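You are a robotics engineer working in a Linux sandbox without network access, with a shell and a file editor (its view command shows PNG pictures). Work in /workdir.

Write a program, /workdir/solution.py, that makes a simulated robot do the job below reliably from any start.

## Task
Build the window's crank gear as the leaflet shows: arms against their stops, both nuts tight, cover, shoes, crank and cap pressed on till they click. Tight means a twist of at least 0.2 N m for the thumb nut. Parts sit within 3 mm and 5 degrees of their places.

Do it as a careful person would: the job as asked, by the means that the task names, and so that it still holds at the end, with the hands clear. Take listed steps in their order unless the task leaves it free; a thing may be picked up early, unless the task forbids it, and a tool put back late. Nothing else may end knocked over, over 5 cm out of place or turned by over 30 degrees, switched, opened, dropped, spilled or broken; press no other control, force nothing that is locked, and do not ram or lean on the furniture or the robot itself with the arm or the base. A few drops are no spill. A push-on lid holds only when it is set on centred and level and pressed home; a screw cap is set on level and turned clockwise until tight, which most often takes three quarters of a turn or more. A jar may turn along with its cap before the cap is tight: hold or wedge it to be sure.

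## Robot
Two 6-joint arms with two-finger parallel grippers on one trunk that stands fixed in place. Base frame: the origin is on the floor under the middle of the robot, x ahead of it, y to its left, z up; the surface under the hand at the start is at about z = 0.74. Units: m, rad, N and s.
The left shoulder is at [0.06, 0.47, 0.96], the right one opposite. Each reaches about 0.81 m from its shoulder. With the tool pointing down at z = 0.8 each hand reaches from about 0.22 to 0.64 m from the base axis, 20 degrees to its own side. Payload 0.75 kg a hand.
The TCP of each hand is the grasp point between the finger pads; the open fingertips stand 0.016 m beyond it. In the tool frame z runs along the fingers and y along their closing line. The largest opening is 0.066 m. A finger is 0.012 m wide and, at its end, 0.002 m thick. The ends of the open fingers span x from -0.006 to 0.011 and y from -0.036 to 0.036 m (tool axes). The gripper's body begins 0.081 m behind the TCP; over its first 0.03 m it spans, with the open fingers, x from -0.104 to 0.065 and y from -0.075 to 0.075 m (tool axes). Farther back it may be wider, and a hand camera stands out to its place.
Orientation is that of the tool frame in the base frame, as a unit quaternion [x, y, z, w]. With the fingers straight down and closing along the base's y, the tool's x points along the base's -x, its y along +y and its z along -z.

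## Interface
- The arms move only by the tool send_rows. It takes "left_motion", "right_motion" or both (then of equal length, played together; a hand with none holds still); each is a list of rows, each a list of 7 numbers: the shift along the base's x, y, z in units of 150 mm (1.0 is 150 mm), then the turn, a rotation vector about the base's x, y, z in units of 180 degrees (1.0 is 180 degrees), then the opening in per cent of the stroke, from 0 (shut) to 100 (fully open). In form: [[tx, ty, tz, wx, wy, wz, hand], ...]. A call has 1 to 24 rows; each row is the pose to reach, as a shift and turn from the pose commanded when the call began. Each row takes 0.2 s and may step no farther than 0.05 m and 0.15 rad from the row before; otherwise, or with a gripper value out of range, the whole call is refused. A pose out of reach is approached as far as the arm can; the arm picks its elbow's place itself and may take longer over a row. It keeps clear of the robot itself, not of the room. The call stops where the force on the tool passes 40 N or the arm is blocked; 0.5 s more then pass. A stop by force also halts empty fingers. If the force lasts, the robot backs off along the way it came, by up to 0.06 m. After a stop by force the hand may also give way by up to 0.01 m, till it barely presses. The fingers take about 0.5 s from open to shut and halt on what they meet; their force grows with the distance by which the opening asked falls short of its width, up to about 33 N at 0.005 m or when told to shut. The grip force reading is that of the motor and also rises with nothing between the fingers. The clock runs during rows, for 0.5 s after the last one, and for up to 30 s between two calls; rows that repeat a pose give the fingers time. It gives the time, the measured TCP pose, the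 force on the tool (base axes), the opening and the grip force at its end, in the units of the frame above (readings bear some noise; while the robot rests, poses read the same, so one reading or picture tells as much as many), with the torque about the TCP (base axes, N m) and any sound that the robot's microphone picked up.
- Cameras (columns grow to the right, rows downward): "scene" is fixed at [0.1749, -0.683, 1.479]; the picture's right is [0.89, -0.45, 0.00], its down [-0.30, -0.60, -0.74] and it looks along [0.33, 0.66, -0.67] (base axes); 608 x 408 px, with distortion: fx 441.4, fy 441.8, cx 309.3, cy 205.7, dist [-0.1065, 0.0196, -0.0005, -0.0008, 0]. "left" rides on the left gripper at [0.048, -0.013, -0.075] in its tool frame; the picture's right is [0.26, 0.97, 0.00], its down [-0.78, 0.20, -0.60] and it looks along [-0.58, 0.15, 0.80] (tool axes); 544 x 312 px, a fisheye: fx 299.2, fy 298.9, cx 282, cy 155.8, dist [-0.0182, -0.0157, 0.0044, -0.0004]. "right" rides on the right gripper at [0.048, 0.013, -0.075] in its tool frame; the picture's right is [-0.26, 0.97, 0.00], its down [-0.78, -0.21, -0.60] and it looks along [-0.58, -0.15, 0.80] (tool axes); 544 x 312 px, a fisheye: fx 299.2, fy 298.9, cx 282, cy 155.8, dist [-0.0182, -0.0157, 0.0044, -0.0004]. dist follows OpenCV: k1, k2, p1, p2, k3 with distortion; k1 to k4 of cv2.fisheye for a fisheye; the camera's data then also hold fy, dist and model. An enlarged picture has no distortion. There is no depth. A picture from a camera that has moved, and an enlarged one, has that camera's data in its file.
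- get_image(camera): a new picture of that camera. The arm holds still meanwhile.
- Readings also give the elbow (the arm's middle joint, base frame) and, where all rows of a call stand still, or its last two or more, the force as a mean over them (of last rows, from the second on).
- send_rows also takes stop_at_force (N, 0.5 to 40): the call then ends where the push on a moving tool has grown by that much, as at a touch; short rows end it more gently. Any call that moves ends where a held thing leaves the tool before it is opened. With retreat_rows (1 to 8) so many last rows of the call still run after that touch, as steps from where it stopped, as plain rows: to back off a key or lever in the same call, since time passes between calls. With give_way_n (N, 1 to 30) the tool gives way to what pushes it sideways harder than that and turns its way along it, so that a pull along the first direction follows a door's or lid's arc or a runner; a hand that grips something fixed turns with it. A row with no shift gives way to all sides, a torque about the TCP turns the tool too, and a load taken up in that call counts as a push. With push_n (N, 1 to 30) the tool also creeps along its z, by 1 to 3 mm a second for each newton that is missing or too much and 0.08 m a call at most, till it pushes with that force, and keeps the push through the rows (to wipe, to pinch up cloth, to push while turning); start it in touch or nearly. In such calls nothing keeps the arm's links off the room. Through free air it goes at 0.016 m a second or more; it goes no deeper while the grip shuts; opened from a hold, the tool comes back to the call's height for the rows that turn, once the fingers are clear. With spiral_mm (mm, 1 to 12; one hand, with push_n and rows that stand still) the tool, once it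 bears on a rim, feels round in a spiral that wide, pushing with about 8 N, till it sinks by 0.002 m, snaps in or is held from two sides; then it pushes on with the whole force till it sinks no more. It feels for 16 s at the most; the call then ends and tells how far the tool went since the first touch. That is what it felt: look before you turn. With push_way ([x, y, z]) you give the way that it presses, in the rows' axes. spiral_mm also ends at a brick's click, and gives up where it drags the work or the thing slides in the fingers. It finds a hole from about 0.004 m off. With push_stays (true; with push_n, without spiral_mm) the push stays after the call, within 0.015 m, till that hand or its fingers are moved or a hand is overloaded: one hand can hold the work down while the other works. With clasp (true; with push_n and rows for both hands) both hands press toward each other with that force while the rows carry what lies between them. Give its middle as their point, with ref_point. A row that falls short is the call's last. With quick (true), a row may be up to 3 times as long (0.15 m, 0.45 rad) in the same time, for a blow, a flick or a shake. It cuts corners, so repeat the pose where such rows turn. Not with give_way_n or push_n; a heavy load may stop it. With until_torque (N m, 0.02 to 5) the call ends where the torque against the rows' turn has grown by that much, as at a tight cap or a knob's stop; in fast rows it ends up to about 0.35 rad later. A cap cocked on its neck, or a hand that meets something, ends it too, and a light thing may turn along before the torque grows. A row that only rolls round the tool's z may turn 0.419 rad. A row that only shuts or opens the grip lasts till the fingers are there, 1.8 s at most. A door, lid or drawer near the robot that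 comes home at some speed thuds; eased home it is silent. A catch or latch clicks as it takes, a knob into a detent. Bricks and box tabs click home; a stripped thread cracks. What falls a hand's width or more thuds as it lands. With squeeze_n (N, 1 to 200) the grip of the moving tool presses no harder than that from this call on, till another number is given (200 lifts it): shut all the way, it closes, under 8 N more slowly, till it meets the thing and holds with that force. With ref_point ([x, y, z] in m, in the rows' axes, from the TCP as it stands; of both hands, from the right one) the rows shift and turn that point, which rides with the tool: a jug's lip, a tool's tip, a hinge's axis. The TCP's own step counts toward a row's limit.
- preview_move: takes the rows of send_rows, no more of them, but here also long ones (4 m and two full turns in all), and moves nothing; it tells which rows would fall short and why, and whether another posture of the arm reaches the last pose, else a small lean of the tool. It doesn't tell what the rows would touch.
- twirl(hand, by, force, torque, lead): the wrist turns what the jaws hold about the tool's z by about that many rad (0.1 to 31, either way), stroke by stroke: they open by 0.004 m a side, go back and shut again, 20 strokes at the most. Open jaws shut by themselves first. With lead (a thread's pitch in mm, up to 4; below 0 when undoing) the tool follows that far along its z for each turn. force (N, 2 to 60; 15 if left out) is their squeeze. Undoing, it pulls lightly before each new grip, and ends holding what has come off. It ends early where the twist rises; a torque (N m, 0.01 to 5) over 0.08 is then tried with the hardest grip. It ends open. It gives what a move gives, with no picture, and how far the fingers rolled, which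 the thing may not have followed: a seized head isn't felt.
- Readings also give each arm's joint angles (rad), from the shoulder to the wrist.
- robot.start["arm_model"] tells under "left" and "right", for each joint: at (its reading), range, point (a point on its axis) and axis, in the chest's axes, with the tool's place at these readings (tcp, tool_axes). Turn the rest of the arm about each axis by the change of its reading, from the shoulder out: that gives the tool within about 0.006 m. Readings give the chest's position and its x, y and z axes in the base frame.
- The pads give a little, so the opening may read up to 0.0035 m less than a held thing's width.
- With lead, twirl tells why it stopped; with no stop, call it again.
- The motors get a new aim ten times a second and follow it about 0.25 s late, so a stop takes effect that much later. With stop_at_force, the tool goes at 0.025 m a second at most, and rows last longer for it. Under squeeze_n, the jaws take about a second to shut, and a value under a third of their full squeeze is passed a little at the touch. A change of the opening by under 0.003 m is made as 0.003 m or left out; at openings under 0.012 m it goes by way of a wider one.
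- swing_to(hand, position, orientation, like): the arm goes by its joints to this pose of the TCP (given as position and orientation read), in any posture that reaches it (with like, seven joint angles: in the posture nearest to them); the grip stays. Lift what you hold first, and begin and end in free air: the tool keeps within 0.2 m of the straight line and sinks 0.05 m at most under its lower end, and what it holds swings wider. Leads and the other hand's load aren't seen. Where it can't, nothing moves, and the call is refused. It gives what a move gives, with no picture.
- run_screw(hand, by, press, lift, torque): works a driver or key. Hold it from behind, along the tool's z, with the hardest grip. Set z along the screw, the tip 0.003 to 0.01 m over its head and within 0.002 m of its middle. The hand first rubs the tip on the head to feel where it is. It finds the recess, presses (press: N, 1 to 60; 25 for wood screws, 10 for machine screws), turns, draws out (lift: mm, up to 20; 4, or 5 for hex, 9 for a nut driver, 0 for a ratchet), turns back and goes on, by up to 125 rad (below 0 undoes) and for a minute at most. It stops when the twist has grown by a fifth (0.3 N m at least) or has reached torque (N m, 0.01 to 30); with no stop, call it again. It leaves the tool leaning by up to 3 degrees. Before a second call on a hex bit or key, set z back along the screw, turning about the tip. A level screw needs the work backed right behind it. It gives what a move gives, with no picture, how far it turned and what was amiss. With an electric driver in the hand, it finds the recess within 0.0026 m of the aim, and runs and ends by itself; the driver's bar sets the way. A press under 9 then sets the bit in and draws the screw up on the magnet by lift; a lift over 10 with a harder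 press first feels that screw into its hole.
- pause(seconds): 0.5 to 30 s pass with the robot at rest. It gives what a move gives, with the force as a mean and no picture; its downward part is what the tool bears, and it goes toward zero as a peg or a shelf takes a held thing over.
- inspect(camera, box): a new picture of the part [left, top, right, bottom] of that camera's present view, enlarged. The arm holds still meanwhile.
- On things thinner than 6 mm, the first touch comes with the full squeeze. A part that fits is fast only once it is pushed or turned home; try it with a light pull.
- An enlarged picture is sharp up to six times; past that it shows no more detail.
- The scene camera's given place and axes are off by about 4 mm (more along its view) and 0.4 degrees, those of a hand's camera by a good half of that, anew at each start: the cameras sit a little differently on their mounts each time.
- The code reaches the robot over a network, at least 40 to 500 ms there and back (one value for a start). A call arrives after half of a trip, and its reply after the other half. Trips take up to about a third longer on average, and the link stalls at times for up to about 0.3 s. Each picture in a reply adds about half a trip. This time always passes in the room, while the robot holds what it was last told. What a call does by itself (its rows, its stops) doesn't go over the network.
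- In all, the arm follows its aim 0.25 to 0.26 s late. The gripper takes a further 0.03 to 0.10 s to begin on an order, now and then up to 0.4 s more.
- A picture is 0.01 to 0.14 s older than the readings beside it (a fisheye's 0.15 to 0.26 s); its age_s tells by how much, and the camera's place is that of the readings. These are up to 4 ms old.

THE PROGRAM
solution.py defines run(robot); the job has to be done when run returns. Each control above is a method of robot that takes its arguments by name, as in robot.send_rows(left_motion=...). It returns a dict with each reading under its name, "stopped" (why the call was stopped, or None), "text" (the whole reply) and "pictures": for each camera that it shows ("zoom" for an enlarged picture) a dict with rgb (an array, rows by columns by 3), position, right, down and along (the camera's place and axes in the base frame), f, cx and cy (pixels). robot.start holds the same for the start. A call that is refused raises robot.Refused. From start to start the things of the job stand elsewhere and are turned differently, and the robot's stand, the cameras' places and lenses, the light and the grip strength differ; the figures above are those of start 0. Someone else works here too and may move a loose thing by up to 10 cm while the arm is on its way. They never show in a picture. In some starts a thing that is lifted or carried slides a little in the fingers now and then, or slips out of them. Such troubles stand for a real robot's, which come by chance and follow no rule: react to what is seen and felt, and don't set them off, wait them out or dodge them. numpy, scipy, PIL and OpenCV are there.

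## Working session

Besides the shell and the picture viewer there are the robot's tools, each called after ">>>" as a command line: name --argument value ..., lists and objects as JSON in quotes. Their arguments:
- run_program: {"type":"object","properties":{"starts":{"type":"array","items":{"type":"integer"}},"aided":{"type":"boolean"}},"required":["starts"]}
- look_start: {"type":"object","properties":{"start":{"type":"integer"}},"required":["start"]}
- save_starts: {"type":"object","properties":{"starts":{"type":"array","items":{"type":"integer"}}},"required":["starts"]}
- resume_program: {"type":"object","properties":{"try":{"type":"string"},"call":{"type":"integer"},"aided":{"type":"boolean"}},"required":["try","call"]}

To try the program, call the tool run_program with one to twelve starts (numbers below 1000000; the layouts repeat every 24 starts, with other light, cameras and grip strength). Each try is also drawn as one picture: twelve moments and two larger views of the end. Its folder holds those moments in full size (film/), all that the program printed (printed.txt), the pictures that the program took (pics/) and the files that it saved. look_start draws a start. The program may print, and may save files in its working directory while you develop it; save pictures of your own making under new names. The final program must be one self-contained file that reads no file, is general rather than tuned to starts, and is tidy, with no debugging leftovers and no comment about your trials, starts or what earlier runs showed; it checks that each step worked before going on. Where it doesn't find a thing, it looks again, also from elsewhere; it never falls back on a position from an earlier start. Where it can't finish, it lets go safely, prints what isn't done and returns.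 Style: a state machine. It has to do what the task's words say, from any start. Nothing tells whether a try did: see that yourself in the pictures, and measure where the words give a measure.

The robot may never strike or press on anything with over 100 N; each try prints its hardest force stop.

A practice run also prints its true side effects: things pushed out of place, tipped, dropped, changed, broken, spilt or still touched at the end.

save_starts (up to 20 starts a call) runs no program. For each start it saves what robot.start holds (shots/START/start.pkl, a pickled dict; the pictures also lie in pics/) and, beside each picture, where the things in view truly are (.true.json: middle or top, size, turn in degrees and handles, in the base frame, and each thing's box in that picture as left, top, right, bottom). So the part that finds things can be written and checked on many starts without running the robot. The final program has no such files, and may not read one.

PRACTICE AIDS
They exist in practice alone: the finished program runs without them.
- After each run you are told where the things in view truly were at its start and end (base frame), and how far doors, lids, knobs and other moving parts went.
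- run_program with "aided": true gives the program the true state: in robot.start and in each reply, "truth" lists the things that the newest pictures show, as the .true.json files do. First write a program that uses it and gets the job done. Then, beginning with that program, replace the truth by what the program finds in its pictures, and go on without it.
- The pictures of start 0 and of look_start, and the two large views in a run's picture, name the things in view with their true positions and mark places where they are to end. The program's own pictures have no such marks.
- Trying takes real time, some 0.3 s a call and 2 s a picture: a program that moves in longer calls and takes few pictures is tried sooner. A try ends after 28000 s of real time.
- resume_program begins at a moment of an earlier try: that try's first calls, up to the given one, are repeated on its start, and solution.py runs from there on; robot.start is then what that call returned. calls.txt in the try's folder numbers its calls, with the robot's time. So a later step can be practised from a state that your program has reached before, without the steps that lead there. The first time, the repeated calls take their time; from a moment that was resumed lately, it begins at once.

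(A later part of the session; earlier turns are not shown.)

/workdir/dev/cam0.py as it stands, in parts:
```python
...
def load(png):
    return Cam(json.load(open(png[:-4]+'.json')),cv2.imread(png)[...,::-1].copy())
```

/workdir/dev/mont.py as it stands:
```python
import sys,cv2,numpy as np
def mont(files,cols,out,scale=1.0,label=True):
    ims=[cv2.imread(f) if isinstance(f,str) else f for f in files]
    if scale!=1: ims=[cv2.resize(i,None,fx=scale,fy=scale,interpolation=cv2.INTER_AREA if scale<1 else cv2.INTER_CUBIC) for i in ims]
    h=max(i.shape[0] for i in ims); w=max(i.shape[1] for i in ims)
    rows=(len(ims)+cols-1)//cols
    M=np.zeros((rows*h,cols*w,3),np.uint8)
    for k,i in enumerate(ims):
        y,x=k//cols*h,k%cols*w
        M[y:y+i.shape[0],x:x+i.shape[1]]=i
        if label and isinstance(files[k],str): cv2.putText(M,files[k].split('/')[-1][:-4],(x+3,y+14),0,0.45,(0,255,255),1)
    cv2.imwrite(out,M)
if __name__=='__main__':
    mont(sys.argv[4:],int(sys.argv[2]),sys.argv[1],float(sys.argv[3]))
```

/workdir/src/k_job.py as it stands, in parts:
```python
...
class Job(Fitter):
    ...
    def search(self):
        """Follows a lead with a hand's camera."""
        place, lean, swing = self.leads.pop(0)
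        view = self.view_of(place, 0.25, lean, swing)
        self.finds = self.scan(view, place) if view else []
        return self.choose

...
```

>>> run_program --starts '[108,109,110,111,112,113,114,115,116,117,118,119]'

```text
start 108: the program ran to its end; ended at 2550 s after 1113 calls; force stops 0; side effects: none; picture: runs/031_start108/film.png
truly, at the start (base frame, m): pivot bushing middle [0.435, 0.258, 0.749], turned 76.0 degrees; toothed window arm middle [0.31, -0.239, 0.746], turned -89.0 degrees; spacer ring middle [0.256, -0.086, 0.744], turned -132.0 degrees; pivot bushing middle [0.519, 0.263, 0.749], turned -118.0 degrees; toothed window arm middle [0.424, -0.221, 0.746], turned -98.0 degrees; spacer ring middle [0.638, -0.208, 0.744], turned -52.0 degrees; bronze foot bearing middle [0.593, 0.161, 0.746], turned -152.0 degrees; pinion spindle middle [0.638, -0.072, 0.776], turned -175.0 degrees; gear top plate middle [0.34, 0.18, 0.748], turned -91.0 degrees; spindle collar middle [0.632, 0.09, 0.747], turned 54.0 degrees; track shoe middle [0.627, -0.12, 0.746], turned -94.0 degrees; thumb nut middle [0.389, 0.01, 0.747], turned -90.0 degrees; track shoe middle [0.59, -0.314, 0.746], turned 113.0 degrees; thumb nut middle [0.385, -0.04, 0.747], turned -3.0 degrees; gear cover middle [0.328, -0.049, 0.752], turned -90.0 degrees; spare window crank middle [0.451, 0.182, 0.75], turned -98.0 degrees
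truly, at the end (base frame, m): toothed window arm middle [0.553, 0.033, 0.77], turned 91.0 degrees; toothed window arm middle [0.553, -0.109, 0.77], turned -91.0 degrees; gear top plate middle [0.531, -0.04, 0.789], turned -90.0 degrees; track shoe middle [0.552, 0.096, 0.774], turned -82.0 degrees; track shoe middle [0.552, -0.173, 0.774], turned -146.0 degrees; gear cover middle [0.528, -0.039, 0.798], turned -90.0 degrees; spare window crank middle [0.532, -0.045, 0.83], turned -61.0 degrees; crank cap middle [0.519, -0.021, 0.836], turned 31.0 degrees; slotted basket lid middle [0.355, -0.679, 0.751], turned -88.0 degrees; blue bottle collar middle [0.34, 0.544, 0.75], turned -90.0 degrees
The crank gear is built.

start 109: the program ran to its end; ended at 2147 s after 1047 calls; force stops 0; side effects: none; picture: runs/031_start109/film.png
truly, at the start (base frame, m): pivot bushing middle [0.391, -0.094, 0.749], turned 119.0 degrees; toothed window arm middle [0.324, -0.27, 0.746], turned -88.0 degrees; spacer ring middle [0.582, -0.281, 0.744], turned 145.0 degrees; pivot bushing middle [0.561, 0.093, 0.749], turned 76.0 degrees; toothed window arm middle [0.402, -0.245, 0.746], turned -90.0 degrees; spacer ring middle [0.475, -0.302, 0.744], turned -21.0 degrees; bronze foot bearing middle [0.265, -0.231, 0.746], turned 26.0 degrees; pinion spindle middle [0.641, 0.057, 0.776], turned -161.0 degrees; gear top plate middle [0.353, 0.139, 0.748], turned 74.0 degrees; spindle collar middle [0.641, -0.206, 0.747], turned -28.0 degrees; track shoe middle [0.592, -0.329, 0.746], turned 32.0 degrees; thumb nut middle [0.387, -0.029, 0.747], turned -114.0 degrees; track shoe middle [0.59, -0.382, 0.746], turned 21.0 degrees; thumb nut middle [0.46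, -0.135, 0.747], turned -123.0 degrees; gear cover middle [0.315, -0.08, 0.752], turned -85.0 degrees; spare window crank middle [0.481, 0.141, 0.75], turned -178.0 degrees
truly, at the end (base frame, m): toothed window arm middle [0.553, -0.018, 0.77], turned 91.0 degrees; toothed window arm middle [0.553, -0.16, 0.77], turned -91.0 degrees; gear top plate middle [0.531, -0.089, 0.789], turned -90.0 degrees; track shoe middle [0.552, 0.046, 0.774], turned 90.0 degrees; track shoe middle [0.552, -0.224, 0.774], turned 72.0 degrees; gear cover middle [0.528, -0.089, 0.798], turned -90.0 degrees; spare window crank middle [0.533, -0.094, 0.83], turned -57.0 degrees; crank cap middle [0.518, -0.071, 0.836], turned 144.0 degrees; slotted basket lid middle [0.355, -0.729, 0.751], turned -88.0 degrees; slotted basket lid middle [0.361, -0.602, 0.751], turned -93.0 degrees
the toothed arm is not under the hand
the toothed arm is not under the hand
The crank gear is built.

start 110: the program ran to its end; ended at 247 s after 108 calls; force stops 0; side effects: none; picture: runs/031_start110/film.png
truly, at the start (base frame, m): pivot bushing middle [0.395, -0.022, 0.749], turned 31.0 degrees; toothed window arm middle [0.307, -0.313, 0.746], turned 83.0 degrees; spacer ring middle [0.633, -0.142, 0.744], turned -78.0 degrees; pivot bushing middle [0.689, 0.168, 0.749], turned -80.0 degrees; toothed window arm middle [0.407, -0.33, 0.746], turned -72.0 degrees; spacer ring middle [0.437, -0.178, 0.744], turned -75.0 degrees; bronze foot bearing middle [0.367, -0.211, 0.746], turned 16.0 degrees; pinion spindle middle [0.474, -0.054, 0.776], turned -114.0 degrees; gear top plate middle [0.326, 0.114, 0.748], turned -85.0 degrees; spindle collar middle [0.427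, 0.206, 0.747], turned -169.0 degrees; track shoe middle [0.604, -0.287, 0.746], turned -106.0 degrees; thumb nut middle [0.415, 0.024, 0.747], turned -102.0 degrees; track shoe middle [0.501, -0.343, 0.746], turned -72.0 degrees; thumb nut middle [0.444, -0.114, 0.747], turned -4.0 degrees; gear cover middle [0.328, -0.099, 0.752], turned -90.0 degrees; spare window crank middle [0.48, 0.121, 0.75], turned -23.0 degrees
truly, at the end (base frame, m): pivot bushing middle [0.395, -0.022, 0.749], turned 31.0 degrees; toothed window arm middle [0.307, -0.313, 0.746], turned 83.0 degrees; pivot bushing middle [0.689, 0.168, 0.749], turned -80.0 degrees; toothed window arm middle [0.407, -0.33, 0.746], turned -72.0 degrees; bronze foot bearing middle [0.367, -0.211, 0.746], turned 16.0 degrees; gear top plate middle [0.326, 0.114, 0.748], turned -85.0 degrees; spindle collar middle [0.427, 0.206, 0.747], turned -169.0 degrees; thumb nut middle [0.415, 0.024, 0.747], turned -102.0 degrees; gear cover middle [0.328, -0.099, 0.752], turned -90.0 degrees; spare window crank middle [0.48, 0.121, 0.75], turned -23.0 degrees; crank cap middle [0.469, 0.045, 0.746], turned -13.0 degrees; slotted basket lid middle [0.355, -0.729, 0.751], turned -88.0 degrees; slotted basket lid middle [0.361, -0.602, 0.751], turned -93.0 degrees
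the jig is not to be seen
the jig is not to be seen
the jig is not to be seen
the jig is not to be seen
the jig is not to be seen
the jig is not to be seen
the jig is not to be seen
the jig is not to be seen
Not done: bearing, bushing, bushing, toothed arm, toothed arm, spacer ring, spacer ring, spindle, top plate, thumb nut, thumb nut, collar, cover, shoe, shoe, crank, cap

start 111: the program ran to its end; ended at 2833 s after 1251 calls; force stops 0; side effects: none; picture: runs/031_start111/film.png
truly, at the start (base frame, m): pivot bushing middle [0.671, 0.215, 0.749], turned 23.0 degrees; toothed window arm middle [0.343, -0.278, 0.746], turned -82.0 degrees; spacer ring middle [0.404, -0.074, 0.744], turned -157.0 degrees; pivot bushing middle [0.558, 0.153, 0.749], turned 162.0 degrees; toothed window arm middle [0.445, -0.237, 0.746], turned 74.0 degrees; spacer ring middle [0.613, -0.113, 0.744], turned 140.0 degrees; bronze foot bearing middle [0.602, 0.137, 0.746], turned 157.0 degrees; pinion spindle middle [0.622, 0.004, 0.776], turned 64.0 degrees; gear top plate middle [0.311, 0.194, 0.748], turned -94.0 degrees; spindle collar middle [0.451, -0.008, 0.747], turned 179.0 degrees; track shoe middle [0.543, -0.243, 0.746], turned -71.0 degrees; thumb nut middle [0.411, -0.028, 0.747], turned -97.0 degrees; track shoe middle [0.521, -0.292, 0.746], turned -61.0 degrees; thumb nut middle [0.457, 0.042, 0.747], turned 88.0 degrees; gear cover middle [0.313, -0.075, 0.752], turned -98.0 degrees; spare window crank middle [0.46, 0.177, 0.75], turned 55.0 degrees
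truly, at the end (base frame, m): toothed window arm middle [0.553, -0.109, 0.77], turned -91.0 degrees; toothed window arm middle [0.553, 0.032, 0.77], turned 91.0 degrees; gear top plate middle [0.53, -0.038, 0.789], turned -90.0 degrees; track shoe middle [0.552, 0.095, 0.774], turned -54.0 degrees; track shoe middle [0.552, -0.173, 0.774], turned -93.0 degrees; gear cover middle [0.528, -0.039, 0.798], turned -90.0 degrees; spare window crank middle [0.532, -0.045, 0.829], turned -62.0 degrees; crank cap middle [0.519, -0.021, 0.836], turned -159.0 degrees; slotted basket lid middle [0.355, -0.679, 0.751], turned -88.0 degrees; slotted basket lid middle [0.361, -0.552, 0.751], turned -93.0 degrees
the fingers lost the thumb nut
the cap is not under the hand
The crank gear is built.

start 112: the program ran to its end; ended at 2343 s after 1141 calls; force stops 0; side effects: none; picture: runs/031_start112/film.png
truly, at the start (base frame, m): pivot bushing middle [0.622, 0.159, 0.749], turned -148.0 degrees; toothed window arm middle [0.308, -0.316, 0.746], turned -83.0 degrees; spacer ring middle [0.413, -0.37, 0.744], turned -145.0 degrees; pivot bushing middle [0.645, -0.107, 0.749], turned 37.0 degrees; toothed window arm middle [0.407, -0.23, 0.746], turned -94.0 degrees; spacer ring middle [0.492, -0.34, 0.744], turned 37.0 degrees; bronze foot bearing middle [0.506, 0.096, 0.746], turned -107.0 degrees; pinion spindle middle [0.664, 0.089, 0.776], turned 41.0 degrees; gear top plate middle [0.352, 0.132, 0.748], turned -87.0 degrees; spindle collar middle [0.683, 0.206, 0.747], turned 24.0 degrees; track shoe middle [0.646, -0.286, 0.746], turned -166.0 degrees; thumb nut middle [0.345, -0.01, 0.747], turned -52.0 degrees; track shoe middle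 [0.595, -0.334, 0.746], turned -36.0 degrees; thumb nut middle [0.388, -0.094, 0.747], turned -65.0 degrees; gear cover middle [0.315, -0.131, 0.752], turned -86.0 degrees; spare window crank middle [0.44, 0.157, 0.75], turned 122.0 degrees
truly, at the end (base frame, m): toothed window arm middle [0.553, -0.019, 0.77], turned 91.0 degrees; toothed window arm middle [0.553, -0.161, 0.77], turned -91.0 degrees; gear top plate middle [0.531, -0.09, 0.789], turned -90.0 degrees; track shoe middle [0.552, 0.045, 0.774], turned -128.0 degrees; track shoe middle [0.552, -0.224, 0.774], turned -60.0 degrees; gear cover middle [0.528, -0.089, 0.798], turned -90.0 degrees; spare window crank middle [0.533, -0.094, 0.83], turned -57.0 degrees; crank cap middle [0.518, -0.071, 0.836], turned -147.0 degrees; slotted basket lid middle [0.355, -0.729, 0.751], turned -88.0 degrees; slotted basket lid middle [0.361, -0.602, 0.751], turned -93.0 degrees
The crank gear is built.

start 113: the program ran to its end; ended at 2557 s after 1173 calls; force stops 0; side effects: none; picture: runs/031_start113/film.png
truly, at the start (base frame, m): pivot bushing middle [0.37, -0.008, 0.749], turned -25.0 degrees; toothed window arm middle [0.307, -0.168, 0.746], turned -81.0 degrees; spacer ring middle [0.422, -0.231, 0.744], turned -135.0 degrees; pivot bushing middle [0.468, 0.037, 0.749], turned 152.0 degrees; toothed window arm middle [0.404, -0.111, 0.746], turned -90.0 degrees; spacer ring middle [0.521, -0.213, 0.744], turned 28.0 degrees; bronze foot bearing middle [0.46, -0.11, 0.746], turned 93.0 degrees; pinion spindle middle [0.369, 0.203, 0.776], turned 23.0 degrees; gear top plate middle [0.324, 0.329, 0.748], turned 117.0 degrees; spindle collar middle [0.531,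 0.26, 0.747], turned 15.0 degrees; track shoe middle [0.606, -0.142, 0.746], turned -52.0 degrees; thumb nut middle [0.397, 0.048, 0.747], turned -22.0 degrees; track shoe middle [0.641, -0.209, 0.746], turned 87.0 degrees; thumb nut middle [0.442, 0.101, 0.747], turned 164.0 degrees; gear cover middle [0.304, 0.077, 0.752], turned -91.0 degrees; spare window crank middle [0.454, 0.27, 0.75], turned 109.0 degrees
truly, at the end (base frame, m): toothed window arm middle [0.553, 0.132, 0.77], turned 91.0 degrees; gear top plate middle [0.531, 0.062, 0.789], turned -90.0 degrees; track shoe middle [0.552, 0.196, 0.774], turned -114.0 degrees; gear cover middle [0.528, 0.061, 0.798], turned -90.0 degrees; spare window crank middle [0.533, 0.056, 0.83], turned -59.0 degrees; crank cap middle [0.518, 0.08, 0.836], turned 41.0 degrees; blue bottle collar middle [0.34, 0.644, 0.75], turned -90.0 degrees; yellow bottle hood middle [0.34, 0.549, 0.764], turned -90.0 degrees; slotted basket lid middle [0.355, -0.579, 0.751], turned -88.0 degrees
the toothed arm is not under the hand
The crank gear is built.

start 114: the program ran to its end; ended at 2257 s after 1135 calls; force stops 0; side effects: none; picture: runs/031_start114/film.png
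truly, at the start (base frame, m): pivot bushing middle [0.353, 0.151, 0.749], turned 103.0 degrees; toothed window arm middle [0.272, -0.193, 0.746], turned -91.0 degrees; spacer ring middle [0.395, -0.081, 0.744], turned 108.0 degrees; pivot bushing middle [0.35, 0.257, 0.749], turned -41.0 degrees; toothed window arm middle [0.357, -0.187, 0.746], turned -89.0 degrees; spacer ring middle [0.513, -0.255, 0.744], turned -113.0 degrees; bronze foot bearing middle [0.464, -0.252, 0.746], turned -170.0 degrees; pinion spindle middle [0.675, 0.281, 0.776], turned 63.0 degrees; gear top plate middle [0.275, 0.22, 0.748], turned -88.0 degrees; spindle collar middle [0.568, 0.017, 0.747], turned -180.0 degrees; track shoe middle [0.522, -0.177, 0.746], turned -106.0 degrees; thumb nut middle [0.392, 0.083, 0.747], turned 167.0 degrees; track shoe middle [0.455, -0.196, 0.746], turned -179.0 degrees; thumb nut middle [0.394, 0.001, 0.747], turned 43.0 degrees; gear cover middle [0.299, 0.008, 0.752], turned -92.0 degrees; spare window crank middle [0.431, 0.278, 0.75], turned 53.0 degrees
truly, at the end (base frame, m): toothed window arm middle [0.503, 0.082, 0.77], turned 91.0 degrees; gear top plate middle [0.481, 0.012, 0.789], turned -90.0 degrees; track shoe middle [0.502, 0.146, 0.774], turned -65.0 degrees; track shoe middle [0.502, -0.124, 0.774], turned 150.0 degrees; gear cover middle [0.478, 0.011, 0.798], turned -90.0 degrees; spare window crank middle [0.482, 0.005, 0.829], turned -60.0 degrees; crank cap middle [0.469, 0.029, 0.836], turned -109.0 degrees; slotted basket lid middle [0.305, -0.629, 0.751], turned -88.0 degrees; basket handle middle [0.47, -0.76, 0.813], turned 0.0 degrees
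The crank gear is built.

start 115: the program ran to its end; ended at 2426 s after 1340 calls; force stops 0; side effects: none; picture: runs/031_start115/film.png
truly, at the start (base frame, m): pivot bushing middle [0.574, 0.155, 0.749], turned 27.0 degrees; toothed window arm middle [0.36, -0.252, 0.746], turned -81.0 degrees; spacer ring middle [0.591, -0.308, 0.744], turned -108.0 degrees; pivot bushing middle [0.429, 0.268, 0.749], turned -14.0 degrees; toothed window arm middle [0.461, -0.216, 0.746], turned -89.0 degrees; spacer ring middle [0.702, -0.215, 0.744], turned 165.0 degrees; bronze foot bearing middle [0.456, 0.22, 0.746], turned 117.0 degrees; pinion spindle middle [0.658, -0.107, 0.776], turned 30.0 degrees; gear top plate middle [0.356, 0.142, 0.748], turned -93.0 degrees; spindle collar middle [0.461, -0.085, 0.747], turned -178.0 degrees; track shoe middle [0.599, -0.231, 0.746], turned 168.0 degrees; thumb nut middle [0.503, 0.114, 0.747], turned 120.0 degrees; track shoe middle [0.7, -0.257, 0.746], turned 174.0 degrees; thumb nut middle [0.485, 0.032, 0.747], turned 41.0 degrees; gear cover middle [0.363, -0.052, 0.752], turned -86.0 degrees; spare window crank middle [0.507, 0.211, 0.75], turned -77.0 degrees
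truly, at the end (base frame, m): toothed window arm middle [0.603, 0.032, 0.77], turned 91.0 degrees; toothed window arm middle [0.603, -0.11, 0.77], turned -91.0 degrees; gear top plate middle [0.581, -0.039, 0.789], turned -90.0 degrees; track shoe middle [0.602, -0.174, 0.774], turned 106.0 degrees; track shoe middle [0.602, 0.096, 0.774], turned -160.0 degrees; gear cover middle [0.578, -0.039, 0.798], turned -90.0 degrees; spare window crank middle [0.582, -0.045, 0.829], turned -60.0 degrees; crank cap middle [0.568, -0.021, 0.836], turned -97.0 degrees; slotted basket lid middle [0.405, -0.679, 0.751], turned -88.0 degrees
the top plate is not home and has to be set on again
The crank gear is built.

start 116: the program ran to its end; ended at 2817 s after 1194 calls; force stops 0; side effects: none; picture: runs/031_start116/film.png
truly, at the start (base frame, m): pivot bushing middle [0.436, 0.197, 0.749], turned 5.0 degrees; toothed window arm middle [0.305, -0.297, 0.746], turned -105.0 degrees; spacer ring middle [0.639, -0.33, 0.744], turned 68.0 degrees; pivot bushing middle [0.621, 0.102, 0.749], turned 171.0 degrees; toothed window arm middle [0.444, -0.268, 0.746], turned -89.0 degrees; spacer ring middle [0.504, -0.295, 0.744], turned -108.0 degrees; bronze foot bearing middle [0.272, -0.024, 0.746], turned -33.0 degrees; pinion spindle middle [0.636, -0.03, 0.776], turned 136.0 degrees; gear top plate middle [0.328, 0.101, 0.748], turned -92.0 degrees; spindle collar middle [0.554, 0.115, 0.747], turned 103.0 degrees; track shoe middle [0.584, -0.25, 0.746], turned -68.0 degrees; thumb nut middle [0.468, 0.005, 0.747], turned 67.0 degrees; track shoe middle [0.5, -0.359, 0.746], turned 31.0 degrees; thumb nut middle [0.446, -0.069, 0.747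], turned -18.0 degrees; gear cover middle [0.356, -0.098, 0.752], turned 94.0 degrees; spare window crank middle [0.467, 0.136, 0.75], turned -159.0 degrees
truly, at the end (base frame, m): toothed window arm middle [0.553, -0.16, 0.77], turned -91.0 degrees; bronze foot bearing middle [0.516, -0.068, 0.758], turned -87.0 degrees; pinion spindle middle [0.517, -0.069, 0.79], turned -150.0 degrees; gear top plate middle [0.529, -0.09, 0.789], turned -90.0 degrees; track shoe middle [0.552, 0.046, 0.774], turned 72.0 degrees; track shoe middle [0.552, -0.223, 0.774], turned -46.0 degrees; gear cover middle [0.528, -0.089, 0.798], turned -90.0 degrees; spare window crank middle [0.534, -0.094, 0.83], turned -57.0 degrees; crank cap middle [0.519, -0.07, 0.836], turned -106.0 degrees; slotted basket lid middle [0.355, -0.729, 0.751], turned -88.0 degrees; slotted basket lid middle [0.361, -0.602, 0.751], turned -93.0 degrees
the toothed arm is not under the hand
The crank gear is built.

start 117: the program ran to its end; ended at 2052 s after 1069 calls; force stops 0; side effects: none; picture: runs/031_start117/film.png
truly, at the start (base frame, m): pivot bushing middle [0.618, -0.082, 0.749], turned 92.0 degrees; toothed window arm middle [0.299, -0.256, 0.746], turned -88.0 degrees; spacer ring middle [0.642, -0.185, 0.744], turned -154.0 degrees; pivot bushing middle [0.559, 0.162, 0.749], turned 153.0 degrees; toothed window arm middle [0.452, -0.235, 0.746], turned -76.0 degrees; spacer ring middle [0.585, -0.203, 0.744], turned 63.0 degrees; bronze foot bearing middle [0.543, -0.283, 0.746], turned -104.0 degrees; pinion spindle middle [0.62, 0.163, 0.776], turned -122.0 degrees; gear top plate middle [0.33, 0.159, 0.748], turned -84.0 degrees; spindle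 collar middle [0.417, 0.047, 0.747], turned 96.0 degrees; track shoe middle [0.656, -0.301, 0.746], turned -114.0 degrees; thumb nut middle [0.405, 0.003, 0.747], turned -108.0 degrees; track shoe middle [0.634, -0.257, 0.746], turned 70.0 degrees; thumb nut middle [0.437, -0.116, 0.747], turned 107.0 degrees; gear cover middle [0.327, -0.057, 0.752], turned -97.0 degrees; spare window crank middle [0.432, 0.184, 0.75], turned -18.0 degrees
truly, at the end (base frame, m): toothed window arm middle [0.553, 0.031, 0.77], turned 91.0 degrees; toothed window arm middle [0.553, -0.11, 0.77], turned -91.0 degrees; gear top plate middle [0.53, -0.038, 0.789], turned -90.0 degrees; track shoe middle [0.552, 0.095, 0.774], turned -110.0 degrees; track shoe middle [0.552, -0.174, 0.774], turned 105.0 degrees; gear cover middle [0.528, -0.039, 0.798], turned -90.0 degrees; spare window crank middle [0.532, -0.045, 0.83], turned -60.0 degrees; crank cap middle [0.519, -0.02, 0.836], turned 59.0 degrees; slotted basket lid middle [0.355, -0.679, 0.751], turned -88.0 degrees; blue bottle collar middle [0.34, 0.544, 0.75], turned -90.0 degrees
The crank gear is built.

start 118: the program ran to its end; ended at 2628 s after 1151 calls; force stops 0; side effects: none; picture: runs/031_start118/film.png
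truly, at the start (base frame, m): pivot bushing middle [0.431, -0.16, 0.749], turned 107.0 degrees; toothed window arm middle [0.372, -0.315, 0.746], turned 79.0 degrees; spacer ring middle [0.671, -0.153, 0.744], turned 166.0 degrees; pivot bushing middle [0.547, 0.208, 0.749], turned -166.0 degrees; toothed window arm middle [0.502, -0.317, 0.746], turned -87.0 degrees; spacer ring middle [0.674, -0.285, 0.744], turned -35.0 degrees; bronze foot bearing middle [0.467, -0.202, 0.746], turned -137.0 degrees; pinion spindle middle [0.697, 0.161, 0.776], turned -64.0 degrees; gear top plate middle [0.369, 0.149, 0.748], turned -83.0 degrees; spindle collar middle [0.641, 0.095, 0.747], turned 107.0 degrees; track shoe middle [0.628, -0.308, 0.746], turned -85.0 degrees; thumb nut middle [0.435, 0.008, 0.747], turned 64.0 degrees; track shoe middle [0.627, -0.38, 0.746], turned -179.0 degrees; thumb nut middle [0.491, -0.119, 0.747], turned 86.0 degrees; gear cover middle [0.364, -0.117, 0.752], turned -96.0 degrees; spare window crank middle [0.478, 0.09, 0.75], turned -123.0 degrees
truly, at the end (base frame, m): toothed window arm middle [0.603, -0.019, 0.77], turned 91.0 degrees; toothed window arm middle [0.603, -0.16, 0.77], turned -91.0 degrees; gear top plate middle [0.58, -0.089, 0.789], turned -90.0 degrees; track shoe middle [0.602, 0.045, 0.774], turned -73.0 degrees; track shoe middle [0.602, -0.224, 0.774], turned -137.0 degrees; gear cover middle [0.578, -0.089, 0.798], turned -90.0 degrees; spare window crank middle [0.583, -0.094, 0.83], turned -59.0 degrees; crank cap middle [0.568, -0.07, 0.836], turned -147.0 degrees; slotted basket lid middle [0.405, -0.729, 0.751], turned -88.0 degrees
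The crank gear is built.

start 119: the program ran to its end; ended at 2162 s after 1072 calls; force stops 0; side effects: none; picture: runs/031_start119/film.png
truly, at the start (base frame, m): pivot bushing middle [0.387, 0.095, 0.749], turned -38.0 degrees; toothed window arm middle [0.337, -0.126, 0.746], turned -97.0 degrees; spacer ring middle [0.612, 0.014, 0.744], turned -3.0 degrees; pivot bushing middle [0.267, 0.039, 0.749], turned -110.0 degrees; toothed window arm middle [0.421, -0.103, 0.746], turned -95.0 degrees; spacer ring middle [0.59, -0.128, 0.744], turned 72.0 degrees; bronze foot bearing middle [0.461, 0.28, 0.746], turned 28.0 degrees; pinion spindle middle [0.545, 0.227, 0.776], turned -116.0 degrees; gear top plate middle [0.317, 0.324, 0.748], turned 68.0 degrees; spindle collar middle [0.699, 0.348, 0.747], turned 19.0 degrees; track shoe middle [0.531, -0.221, 0.746], turned 38.0 degrees; thumb nut middle [0.4, 0.016, 0.747], turned 148.0 degrees; track shoe middle [0.394, -0.232, 0.746], turned -22.0 degrees; thumb nut middle [0.449, 0.092, 0.747], turned -56.0 degrees; gear cover middle [0.328, 0.051, 0.752], turned -90.0 degrees; spare window crank middle [0.434, 0.176, 0.755], turned -92.0 degrees
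truly, at the end (base frame, m): toothed window arm middle [0.553, 0.133, 0.77], turned 91.0 degrees; toothed window arm middle [0.553, -0.01, 0.77], turned -91.0 degrees; gear top plate middle [0.53, 0.062, 0.789], turned -90.0 degrees; track shoe middle [0.552, -0.073, 0.774], turned 133.0 degrees; track shoe middle [0.552, 0.197, 0.774], turned 17.0 degrees; gear cover middle [0.528, 0.061, 0.798], turned -90.0 degrees; spare window crank middle [0.533, 0.056, 0.829], turned -59.0 degrees; crank cap middle [0.519, 0.079, 0.836], turned 5.0 degrees; blue bottle collar middle [0.34, 0.644, 0.75], turned -90.0 degrees; yellow bottle hood middle [0.34, 0.549, 0.764], turned -90.0 degrees; slotted basket lid middle [0.355, -0.579, 0.751], turned -88.0 degrees; bottle nipple middle [0.435, 0.649, 0.758], turned -90.0 degrees
the fingers do not get to the spacer ring
The crank gear is built.
```

```bash
cd /workdir; ls runs/031_start110 runs/031_start110/pics | head -40; head -30 runs/031_start110/notes.txt; cat src/g_survey.py
```

```text
runs/031_start110:
calls.txt
film
film.png
log.pkl
notes.txt
pics
printed.txt
solution.py

runs/031_start110/pics:
000_left.json
000_left.png
000_right.json
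000_right.png
000_scene.json
000_scene.png
007_zoom.json
007_zoom.png
008_zoom.json
008_zoom.png
009_zoom.json
009_zoom.png
010_zoom.json
010_zoom.png
011_zoom.json
011_zoom.png
012_zoom.json
012_zoom.png
013_zoom.json
013_zoom.png
014_zoom.json
014_zoom.png
015_zoom.json
015_zoom.png
016_zoom.json
016_zoom.png
017_zoom.json
017_zoom.png
018_zoom.json
0 @begin
4 @survey
17 12s SETBACK text=the jig is not to be seen
17 @recover
17 @choose
17 @survey
30 12s SETBACK text=the jig is not to be seen
30 @recover
30 @choose
30 @survey
43 12s SETBACK text=the jig is not to be seen
43 @recover
43 @choose
43 @survey
56 12s SETBACK text=the jig is not to be seen
56 @recover
56 @choose
56 @survey
69 12s SETBACK text=the jig is not to be seen
69 @recover
69 @choose
69 @survey
82 12s SETBACK text=the jig is not to be seen
82 @recover
82 @choose
82 @survey
95 12s SETBACK text=the jig is not to be seen
95 @recover
95 @choose
95 @survey


# ---------------------------------------------------------------- finding things on the table

BENCH = np.array([[0.2, -0.48], [0.8, 0.5]])


class Part:
    """A thing of the kit and where it was last seen; seat is set once it has been fitted.

    One that was found in a picture has a merit, and the place of the eye that saw it."""

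    def __init__(self, kind, pose, merit=0.0, eye=None):
        self.kind, self.pose, self.merit, self.eye, self.seat = kind, pose, merit, eye, None

    @property
    def body(self):
        return self.kind.shape, self.pose

    @property
    def middle(self):
        return carry(self.pose, self.kind.shape.middle)

    @property
    def points(self):
        return carry(self.pose, self.kind.shape.sample)

    @property
    def cloud(self):
        return carry(self.pose, self.kind.shape.cloud)

    @property
    def rest(self):
        """The way of lying that is nearest to the part's pose."""
        ups = (self.pose @ self.kind.turns)[:, 2, :3]
        return max(self.kind.rests, key=lambda rest: (ups @ rest[2, :3]).max())

    @property
    def lookalikes(self):
        """The part's pose, and the one that is easily mistaken for it."""
        middle = self.kind.shape.middle
        if self.kind in (COVER, PLATE):
            return [self.pose, self.pose @ frame(middle * [2, 2, 0], rot_z(np.pi))]
        if self.kind in (BUSHING, NUT, COLLAR, SHOE, CAP):
            return [self.pose, self.pose @ frame(2 * middle, rot_y(np.pi))]
        return [self.pose]

    def seen_at(self, pose):
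        """Takes a pose from a picture, which tells the height less well than the table under the part does."""
        height = carry(pose, self.kind.shape.sample)[:, 2].min() - TABLE
        self.pose = raised(pose, -height * (height < 0.003))

    def doubt(self, shift, turn):
        """The covariance of the part's pose; its height and tilt are known where it lies on the table."""
        rest = self.rest
        height = self.middle[2] - TABLE - carry(rest, self.kind.shape.middle)[2]
        lies = abs(height) < 0.003 and (self.pose[2, :3] @ self.kind.turns[:, :3, :3] @ rest[2, :3]).max() > 0.997
        turn *= 0.04 / min(0.04, self.kind.shape.radius)
        height, tilt = (0.0012, 0.005) if lies else (0.003, max(0.05, turn))
        return level_doubt(shift, height, tilt, turn if self.kind.period_at(self.pose) else 1e-4)

    def resembles(self, other):
        """Whether another part is of the same kind and lies nearly as this one does."""
        return (self.kind is other.kind and norm(self.middle - other.middle) < 0.008
                and ((self.pose @ self.kind.turns)[:, :3, :3] * other.pose[:3, :3]).sum((1, 2)).max() > 2.7)

    def overlaps(self, other):
        small, large = sorted((self, other), key=lambda part: part.kind.shape.radius)
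        points = carry(inverse(large.pose) @ small.pose, thinned(small.kind.shape.cloud, 300))
        return (large.kind.shape.distance(points) < 0).mean() > 0.1


def level_doubt(shift, height, tilt, turn):
    return spreads(shift, shift, height, tilt, tilt, turn)


def colour_of(views, part):
    """The part's middle colour in the views that show it."""
    points = carry(part.pose, thinned(part.kind.shape.cloud, 400))
    found = []
    for view in views:
        pixels = view.project(points)
        found.append(sample(view.tones, pixels[None])[0][view.shows(pixels) & ~view.hidden(points, ())])
    found = np.vstack(found)
    return np.median(found, 0) if len(found) > 40 else None


def colour_misfit(views, part):
    """How unlike its kind's colour the part shows, in units of what light and shade can do."""
    colour = colour_of(views, part)
    if colour is None:
        return np.inf
    ratio = np.log((colour + 12) / (part.kind.colour + 12))
    return np.hypot(norm(ratio - ratio.mean()) / 0.22, ratio.mean() / 0.45)


class Plan:
    """One level of the bench as seen from straight above, put together from views that share one eye."""

    CELL = 1 * MM

    def __init__(self, views, region, level=TABLE):
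        self.views, self.low, self.level, self.eye = views, region[0], level, views[0].pose[:3, 3]
        x, y = (np.arange(a, b, self.CELL) for a, b in region.T)
        self.ground = ground = np.stack([*np.meshgrid(x, y), np.full((len(y), len(x)), level)], -1)
        image, inside = np.zeros(ground.shape, np.float32), np.zeros(ground.shape[:2])
        for view in views:
            pixels = view.project(ground)
            depth = np.minimum(pixels, view.size - 1 - pixels).min(-1)
            better = depth > inside
            image[better], inside[better] = sample(view.tones, pixels)[better], depth[better]
        shown = cv2.erode((inside > 0).astype(np.float32), np.ones((7, 7)))[..., None]
        self.grain = {1: grain_of(image, 1.0) * shown, 2: cv2.pyrDown(grain_of(image, 1.6) * shown)}

    def flat(self, X):
        """Where points show on the level."""
        return self.eye[:2] + (X - self.eye)[:, :2] * (self.eye[2] - self.level) / (self.eye[2] - X[:, 2:])

    def erase(self, points):
        """Takes out the edges that these points account for."""
        spots = (self.flat(points) - self.low) / self.CELL
        for step, grain in self.grain.items():
            mask = np.zeros(grain.shape[:2], np.uint8)
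            mask[tuple(np.clip((spots[:, ::-1] / step).round().astype(int), 0, np.array(mask.shape) - 1).T)] = 1
            grain[cv2.dilate(mask, np.ones((7 - 2 * step,) * 2)) > 0] = 0

    def stencil(self, shape, pose, cell):
        """The shape's edges as they would show in the plan, and the pixel of its origin."""
        eye = carry(inverse(pose), self.eye)
        P, T = shape.edges(eye)
        keep = thinned(np.arange(len(P)), 700)
        keep = keep[~shape.hides(P[keep], eye)]
        a, b = self.flat(carry(pose, P[keep])), self.flat(carry(pose, P[keep] + 1e-4 * T[keep]))
        spots = np.round((a - pose[:2, 3]) / cell).astype(int)
        corner = np.minimum(spots.min(0), 0)
        stencil = np.zeros((*(np.maximum(spots.max(0), 0) - corner + 1)[::-1], 2), np.float32)
        stencil[tuple((spots - corner).T[::-1])] = -doubled(unit(b - a))
        return stencil / norm(stencil).sum(), -corner

    def candidates(self, kind, rest, room):
        """The places within the room where the edges of this kind, lying this way, lie best on the plan's."""
        shape, period, found = kind.shape, kind.period_at(rest), []
        slimness = (self.eye[2] - self.level) / carry(rest, shape.sample)[:, 2].max()
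        if slimness < 1.7:
            return []
        step = 2 if shape.radius > 0.042 else 1
        grain, cell = self.grain[step], step * self.CELL
        yaws = np.arange(0, period, min(0.26, 0.008 / shape.radius)) if period else [0]
        cuts = [np.linspace(0, n, 1 + int(np.ceil(n / min(170, 7 * slimness)))).astype(int) for n in grain.shape[1::-1]]
        for (x0, x1), (y0, y1) in itertools.product(*(list(zip(c, c[1:])) for c in cuts)):
            centre = np.r_[self.low + cell * np.array([x0 + x1, y0 + y1]) / 2, self.level]
            free = room[::step, ::step][y0:y1, x0:x1]
            for yaw in yaws if free.any() and grain[y0:y1, x0:x1].any() else ():
                lying = frame(axes=rot_z(yaw)) @ rest
                stencil, (u, v) = self.stencil(shape, frame(centre) @ lying, cell)
                size = x1 - x0 + stencil.shape[1] - 1, y1 - y0 + stencil.shape[0] - 1
                window = cv2.warpAffine(grain, np.float32([[1, 0, u - x0], [0, 1, v - y0]]), size, flags=cv2.INTER_NEAREST)
                score = cv2.matchTemplate(window, stencil, cv2.TM_CCORR) * free
                for i in peaks(score, 9)[:2 if period else 8]:
                    place = self.low + cell * np.array([x0 + i % (x1 - x0), y0 + i // (x1 - x0)])
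                    found.append(Part(kind, frame([*place, self.level]) @ lying, score.flat[i]))
        return distinct(found, 80)


def distinct(parts, most):
    """The best of these parts, leaving out those that lie as a better one does."""
    kept = []
    for part in sorted(parts, key=lambda p: -p.merit):
        if not any(map(part.resembles, kept)):
            kept.append(part)
            if len(kept) == most:
                break
    return kept


def shown_share(views, part, others):
    """How much of a part the views show."""
    points = thinned(part.points, 80)
    return (np.any([view.shows(view.project(points)) for view in views], 0) & ~views[0].hidden(points, others)).mean()


def judged(views, part, others=()):
    """A candidate fitted to the views that show it, with a merit from its edges and its colour; or None."""
    kind = part.kind
    views = [v for v in views if v.shows(v.project(part.middle), -0.5 * kind.shape.radius * v.scale_at(part.middle))]
    if not views or shown_share(views, part, others) < 0.3 or colour_misfit(views, part) > 4:
        return None
    fit = refine(views, kind.shape, part.pose, part.doubt(0.004, 0.1), others, widths=(6, 4, 2.5, 1.6, 1.1, 1))
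    fitted = Part(kind, fit.pose, eye=views[0].pose[:3, 3])
    flaws = 0.03 * colour_misfit(views, fitted) ** 2 + 0.6 * max(0, 0.7 - shown_share(views, fitted, others))
    fitted.merit = 0.3 * part.merit + 0.35 * (fit.score + fit.poorest) - min(flaws, 1)
    fitted.seen_at(fit.pose)
    return fitted


def recognise(plan, kind, rests, lay=lambda part: [part], others=(), room=True):
    """The likeliest parts of a kind in the plan, best first; lay tells how a candidate could really lie."""
    found, room = [], np.broadcast_to(room, plan.ground.shape[:2])
    for rest in rests:
        laid = (part for candidate in plan.candidates(kind, rest, room) for part in lay(candidate))
        found += itertools.islice(filter(None, (judged(plan.views, part, others) for part in laid)), 20 if kind.period else 15)
    return distinct(found, 6)
```

View /workdir/runs/031_start110/film.png

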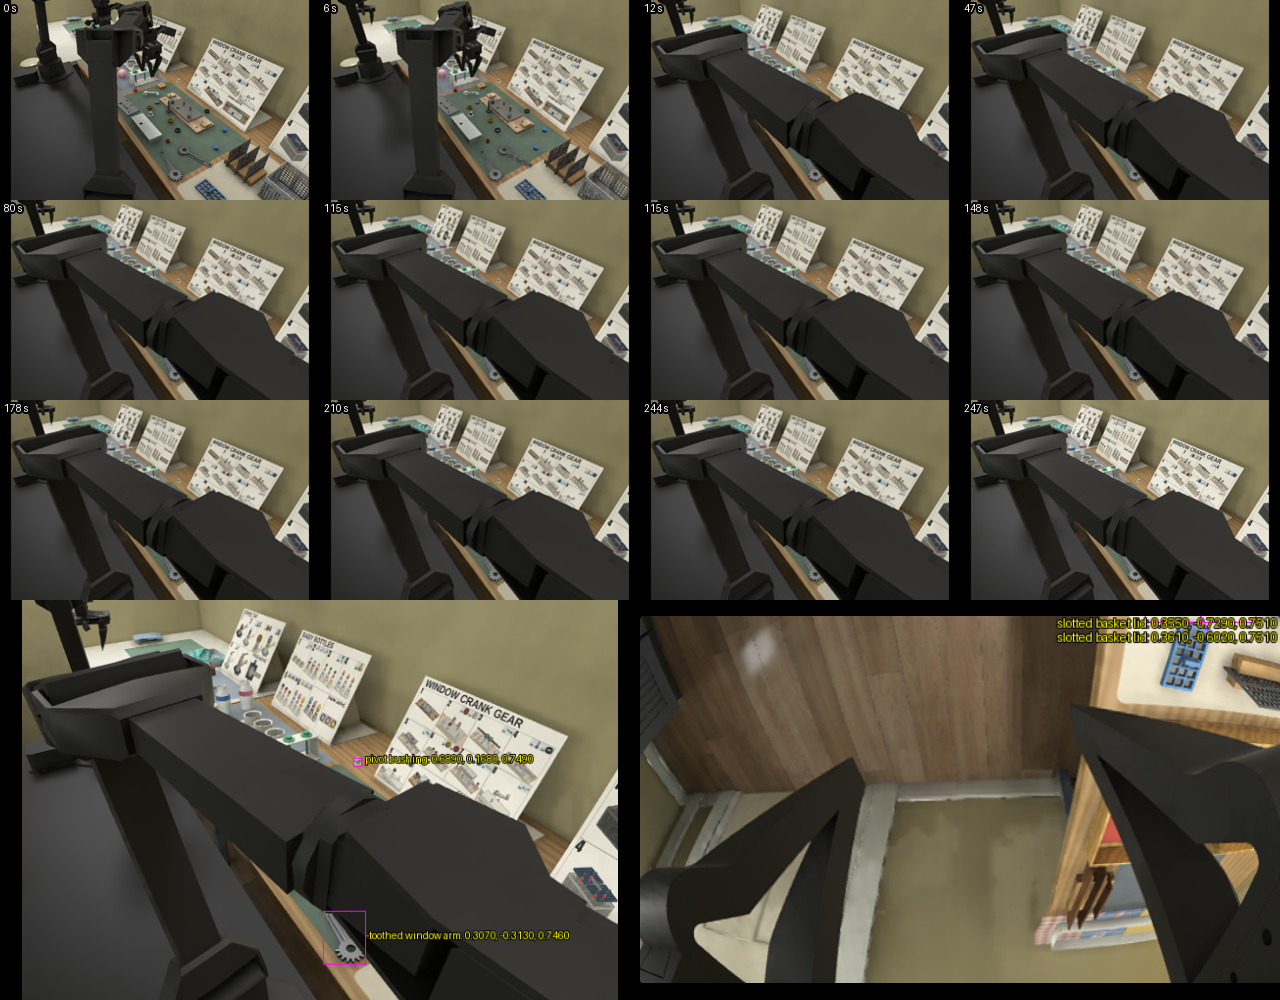

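```bash
cd /workdir; cat > dev/a_tmp.py <<'EOF'
import glob,json,re,numpy as np
seen={}
for f in glob.glob('/workdir/runs/*_start*/pics/000_scene.json')+glob.glob('/workdir/shots/*/pics/000_scene.json'):
    k=int(re.search(r'(?:start|shots/)(\d+)/pics',f).group(1)); d=json.load(open(f)); seen[k]=d
for k in sorted(seen):
    d=seen[k]; print(k,np.round(d['position'],2),np.round(d['along'],2),round(d['f']),end=' | ' if k%2==0 else '\n')
EOF
python dev/a_tmp.py; ls shots | wc -l; grep -n "park\|\.rest()" src/*.py
```

```text
0 [ 0.17 -0.68  1.48] [ 0.33  0.66 -0.67] 441 | 1 [ 0.28 -0.61  1.43] [ 0.25  0.7  -0.67] 418
2 [ 0.22 -0.74  1.47] [ 0.32  0.68 -0.66] 433 | 3 [ 0.19 -0.7   1.44] [ 0.37  0.66 -0.65] 452
4 [ 0.22 -0.14  1.81] [ 0.24  0.04 -0.97] 441 | 5 [ 0.32 -0.62  1.37] [ 0.18  0.76 -0.62] 425
6 [ 0.2  -0.66  1.5 ] [ 0.22  0.69 -0.69] 476 | 7 [0.23 0.69 1.53] [ 0.22 -0.65 -0.72] 410
8 [ 0.25 -0.15  1.78] [ 0.2   0.2  -0.96] 504 | 9 [0.16 0.98 1.6 ] [ 0.24 -0.74 -0.63] 504
10 [ 0.08 -1.02  1.68] [ 0.23  0.74 -0.63] 504 | 11 [-0.   -0.08  2.05] [ 0.37  0.12 -0.92] 504
12 [0.23 0.58 1.48] [ 0.26 -0.66 -0.71] 394 | 13 [ 0.26 -0.77  1.42] [ 0.2   0.75 -0.64] 471
14 [ 0.09 -0.75  1.38] [ 0.42  0.69 -0.59] 431 | 15 [ 0.08 -0.54  1.5 ] [ 0.42  0.56 -0.71] 405
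16 [ 0.22 -0.64  1.52] [ 0.33  0.58 -0.75] 376 | 17 [ 0.22 -0.65  1.4 ] [ 0.29  0.73 -0.62] 445
18 [ 0.1 -0.4  1.6] [ 0.26  0.48 -0.84] 504 | 19 [ 0.27 -0.73  1.38] [ 0.25  0.75 -0.61] 444
20 [ 0.12 -0.51  1.59] [ 0.32  0.49 -0.81] 418 | 21 [ 0.08 -0.4   1.63] [ 0.41  0.4  -0.82] 486
22 [ 0.3  -0.79  1.38] [ 0.18  0.77 -0.61] 422 | 23 [0.21 0.67 1.61] [ 0.19 -0.55 -0.82] 442
25 [ 0.2  -0.51  1.52] [ 0.26  0.6  -0.76] 418
26 [0.22 0.08 1.8 ] [ 0.3  -0.1  -0.95] 441 | 28 [ 0.19 -0.67  1.54] [ 0.33  0.58 -0.74] 463 | 30 [ 0.17 -0.7   1.44] [ 0.34  0.7  -0.63] 479 | 32 [ 0.03 -0.4   1.59] [ 0.44  0.48 -0.76] 504 | 33 [0.26 0.67 1.45] [ 0.21 -0.68 -0.71] 396
34 [ 0.05 -0.75  1.4 ] [ 0.36  0.74 -0.57] 476 | 35 [0.2  0.78 1.36] [ 0.36 -0.69 -0.63] 442
52 [0.09 0.05 1.77] [ 0.39 -0.1  -0.92] 424 | 72 [-0.04  0.63  1.85] [ 0.41 -0.54 -0.74] 504 | 73 [ 0.22 -0.17  1.72] [ 0.25  0.24 -0.94] 452
74 [ 0.24 -0.76  1.46] [ 0.25  0.72 -0.64] 435 | 75 [ 0.1  -1.04  1.54] [ 0.33  0.77 -0.55] 504
76 [ 0.19 -0.79  1.4 ] [ 0.32  0.72 -0.61] 472 | 77 [ 0.41 -0.63  1.37] [ 0.09  0.78 -0.62] 427
78 [0.16 0.27 1.77] [ 0.19 -0.28 -0.94] 436 | 79 [0.01 1.05 1.55] [ 0.35 -0.76 -0.55] 504
80 [ 0.22 -0.53  1.56] [ 0.21  0.6  -0.77] 486 | 81 [ 0.15 -0.89  1.56] [ 0.23  0.78 -0.58] 504
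82 [ 0.24 -0.25  1.8 ] [ 0.21  0.23 -0.95] 492 | 83 [0.25 0.05 1.77] [ 0.24 -0.02 -0.97] 497
108 [ 0.2  -0.7   1.37] [ 0.34  0.71 -0.61] 438 | 109 [ 0.29 -0.77  1.43] [ 0.15  0.75 -0.65] 471
110 [ 0.03 -0.73  1.36] [ 0.44  0.7  -0.56] 440 | 111 [ 0.16 -0.61  1.49] [ 0.35  0.61 -0.71] 398
112 [ 0.16 -0.47  1.61] [ 0.36  0.43 -0.83] 371 | 113 [0.06 0.76 1.41] [ 0.4  -0.68 -0.62] 404
114 [0.19 0.71 1.38] [ 0.24 -0.75 -0.62] 434 | 115 [ 0.32 -0.7   1.44] [ 0.19  0.73 -0.66] 422
116 [ 0.25 -0.71  1.47] [ 0.22  0.68 -0.7 ] 423 | 117 [ 0.28 -0.71  1.45] [ 0.23  0.7  -0.68] 431
118 [ 0.33 -0.79  1.39] [ 0.14  0.77 -0.62] 437 | 119 [ 0.24 -0.69  1.39] [ 0.17  0.8  -0.58] 452
12
src/f_arm.py:253:    def park(self):
src/i_cell.py:17:            self.busy.park()
src/i_cell.py:23:            self.rest()
src/k_job.py:115:            arm.park()
src/k_job.py:120:        self.rest()
src/k_job.py:357:        self.rest()
```

```bash
cd /workdir; cat dev/lib.py | head -40; python - <<'EOF'
import pickle,glob
d=pickle.load(open(glob.glob('/workdir/shots/*/start.pkl')[0],'rb'))
for k,v in d['arm_model']['right'].items(): print(k,v)
EOF
for r in 031_start113 031_start114 031_start108; do ls runs/$r/pics | grep scene.png | head -3; done; ls -d runs/*start14 runs/*start34 runs/*start15 runs/*start79
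```

```text
import glob,json,pickle,os,sys,time
ROOT='/workdir'
def source(skip=()): return ''.join(open(f).read() for f in sorted(glob.glob(ROOT+'/src/*.py')) if os.path.basename(f)[0] not in skip)
for _f in sorted(glob.glob(ROOT+'/src/*.py')): exec(compile(open(_f).read(),_f,'exec'))
from mont import mont
def loadview(png):
    d=json.load(open(png[:-4]+'.json')); d['rgb']=cv2.imread(png)[...,::-1]; return View(d)
def draw(view,items,scale=2,crop=None,gamma=0.8):
    im=cv2.resize((255*(view.rgb[...,::-1]/255.)**gamma).astype(np.uint8),None,fx=scale,fy=scale,interpolation=cv2.INTER_CUBIC)
    cols=[(0,0,255),(0,255,0),(255,0,255),(0,255,255),(255,255,0)]
    for k,(s,T) in enumerate(items):
        P,_=view.outline(s,T,[b for b in items if b[1] is not T],3000)
        for u in view.project(carry(T,P)): cv2.circle(im,tuple(int(round(x)) for x in ((u+.5)*scale-.5)*4),2,cols[k%5],-1,shift=2)
    if crop is not None:
        c=(view.project(crop[0])*scale).astype(int); w,h=crop[1:]; im=cv2.getRectSubPix(im,(w,h),(float(c[0]),float(c[1])))
    return im
np.set_printoptions(precision=2,suppress=True,linewidth=170)
def loadlog(run):
    d=run if run.startswith('/') else glob.glob(f'{ROOT}/runs/{run}')[0]; L=pickle.load(open(d+'/log.pkl','rb'))
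    F=sorted((f for f in glob.glob(d+'/pics/*.png') if not os.path.basename(f).startswith('000')),key=lambda f:int(os.path.basename(f).split('_')[0]))
    for e,f in zip([e for e in L if e[0] in('inspect','get_image')],F): e[2]['file']=f
    return d,L
def logview(d,e):
    p=dict(list(e[2]['pictures'].values())[0]); p['rgb']=cv2.imread(e[2]['file'])[...,::-1]; return View(p)
def note(*a,**k): pass
def checkpoint(*a): pass
def thaw(blob):
    g=dict(globals()); s=open(ROOT+'/dev/rec.py').read(); exec(s[s.index('def all_grasps'):s.index('def checkpoint')],g); g['io']=__import__('io'); return g['thaw'](blob)
def jobat(L,call,name=None):
    e=[e for e in L if e[2]=='state' and e[3]<=call and name in(None,e[1]['state'])][-1]; j=Job.__new__(Job); j.__dict__.update(thaw(e[1]['blob'])); return j
at [0.92363, 0.38293, 0.0, 1.34024, 0.00192, 1.43972, 0.91543]
range [[-3.05433, 3.05433], [-1.81514, 1.22173], [0.0, 0.0], [0.03491, 3.10669], [-3.05433, 3.05433], [-1.8326, 2.19911], [-3.05433, 3.05433]]
point [[0.06, -0.47, -0.048], [0.06, -0.47, 0.0], [0.06, -0.47, 0.0], [0.1609, -0.3365, 0.256], [0.2801, -0.1788, 0.2256], [0.3397, -0.0999, 0.2104], [0.3382, -0.1016, 0.1057]]
axis [[0.0, 0.0, 1.0], [-0.7978, 0.6029, 0.0], [0.0, 0.0, 0.0], [-0.7978, 0.6029, 0.0], [0.596, 0.7885, -0.1519], [-0.7976, 0.6032, 0.0019], [-0.0144, -0.0159, -0.9998]]
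slides [False, False, False, False, False, False, False]
tcp [0.3369, -0.1031, 0.0107]
tool_axes [[-0.9999, -0.007, 0.0137], [-0.0072, 0.9998, -0.0158], [-0.0136, -0.0159, -0.9998]]
000_scene.png
020_scene.png
000_scene.png
020_scene.png
000_scene.png
022_scene.png
runs/024_start34
runs/025_start79
runs/026_start14
runs/026_start15
```

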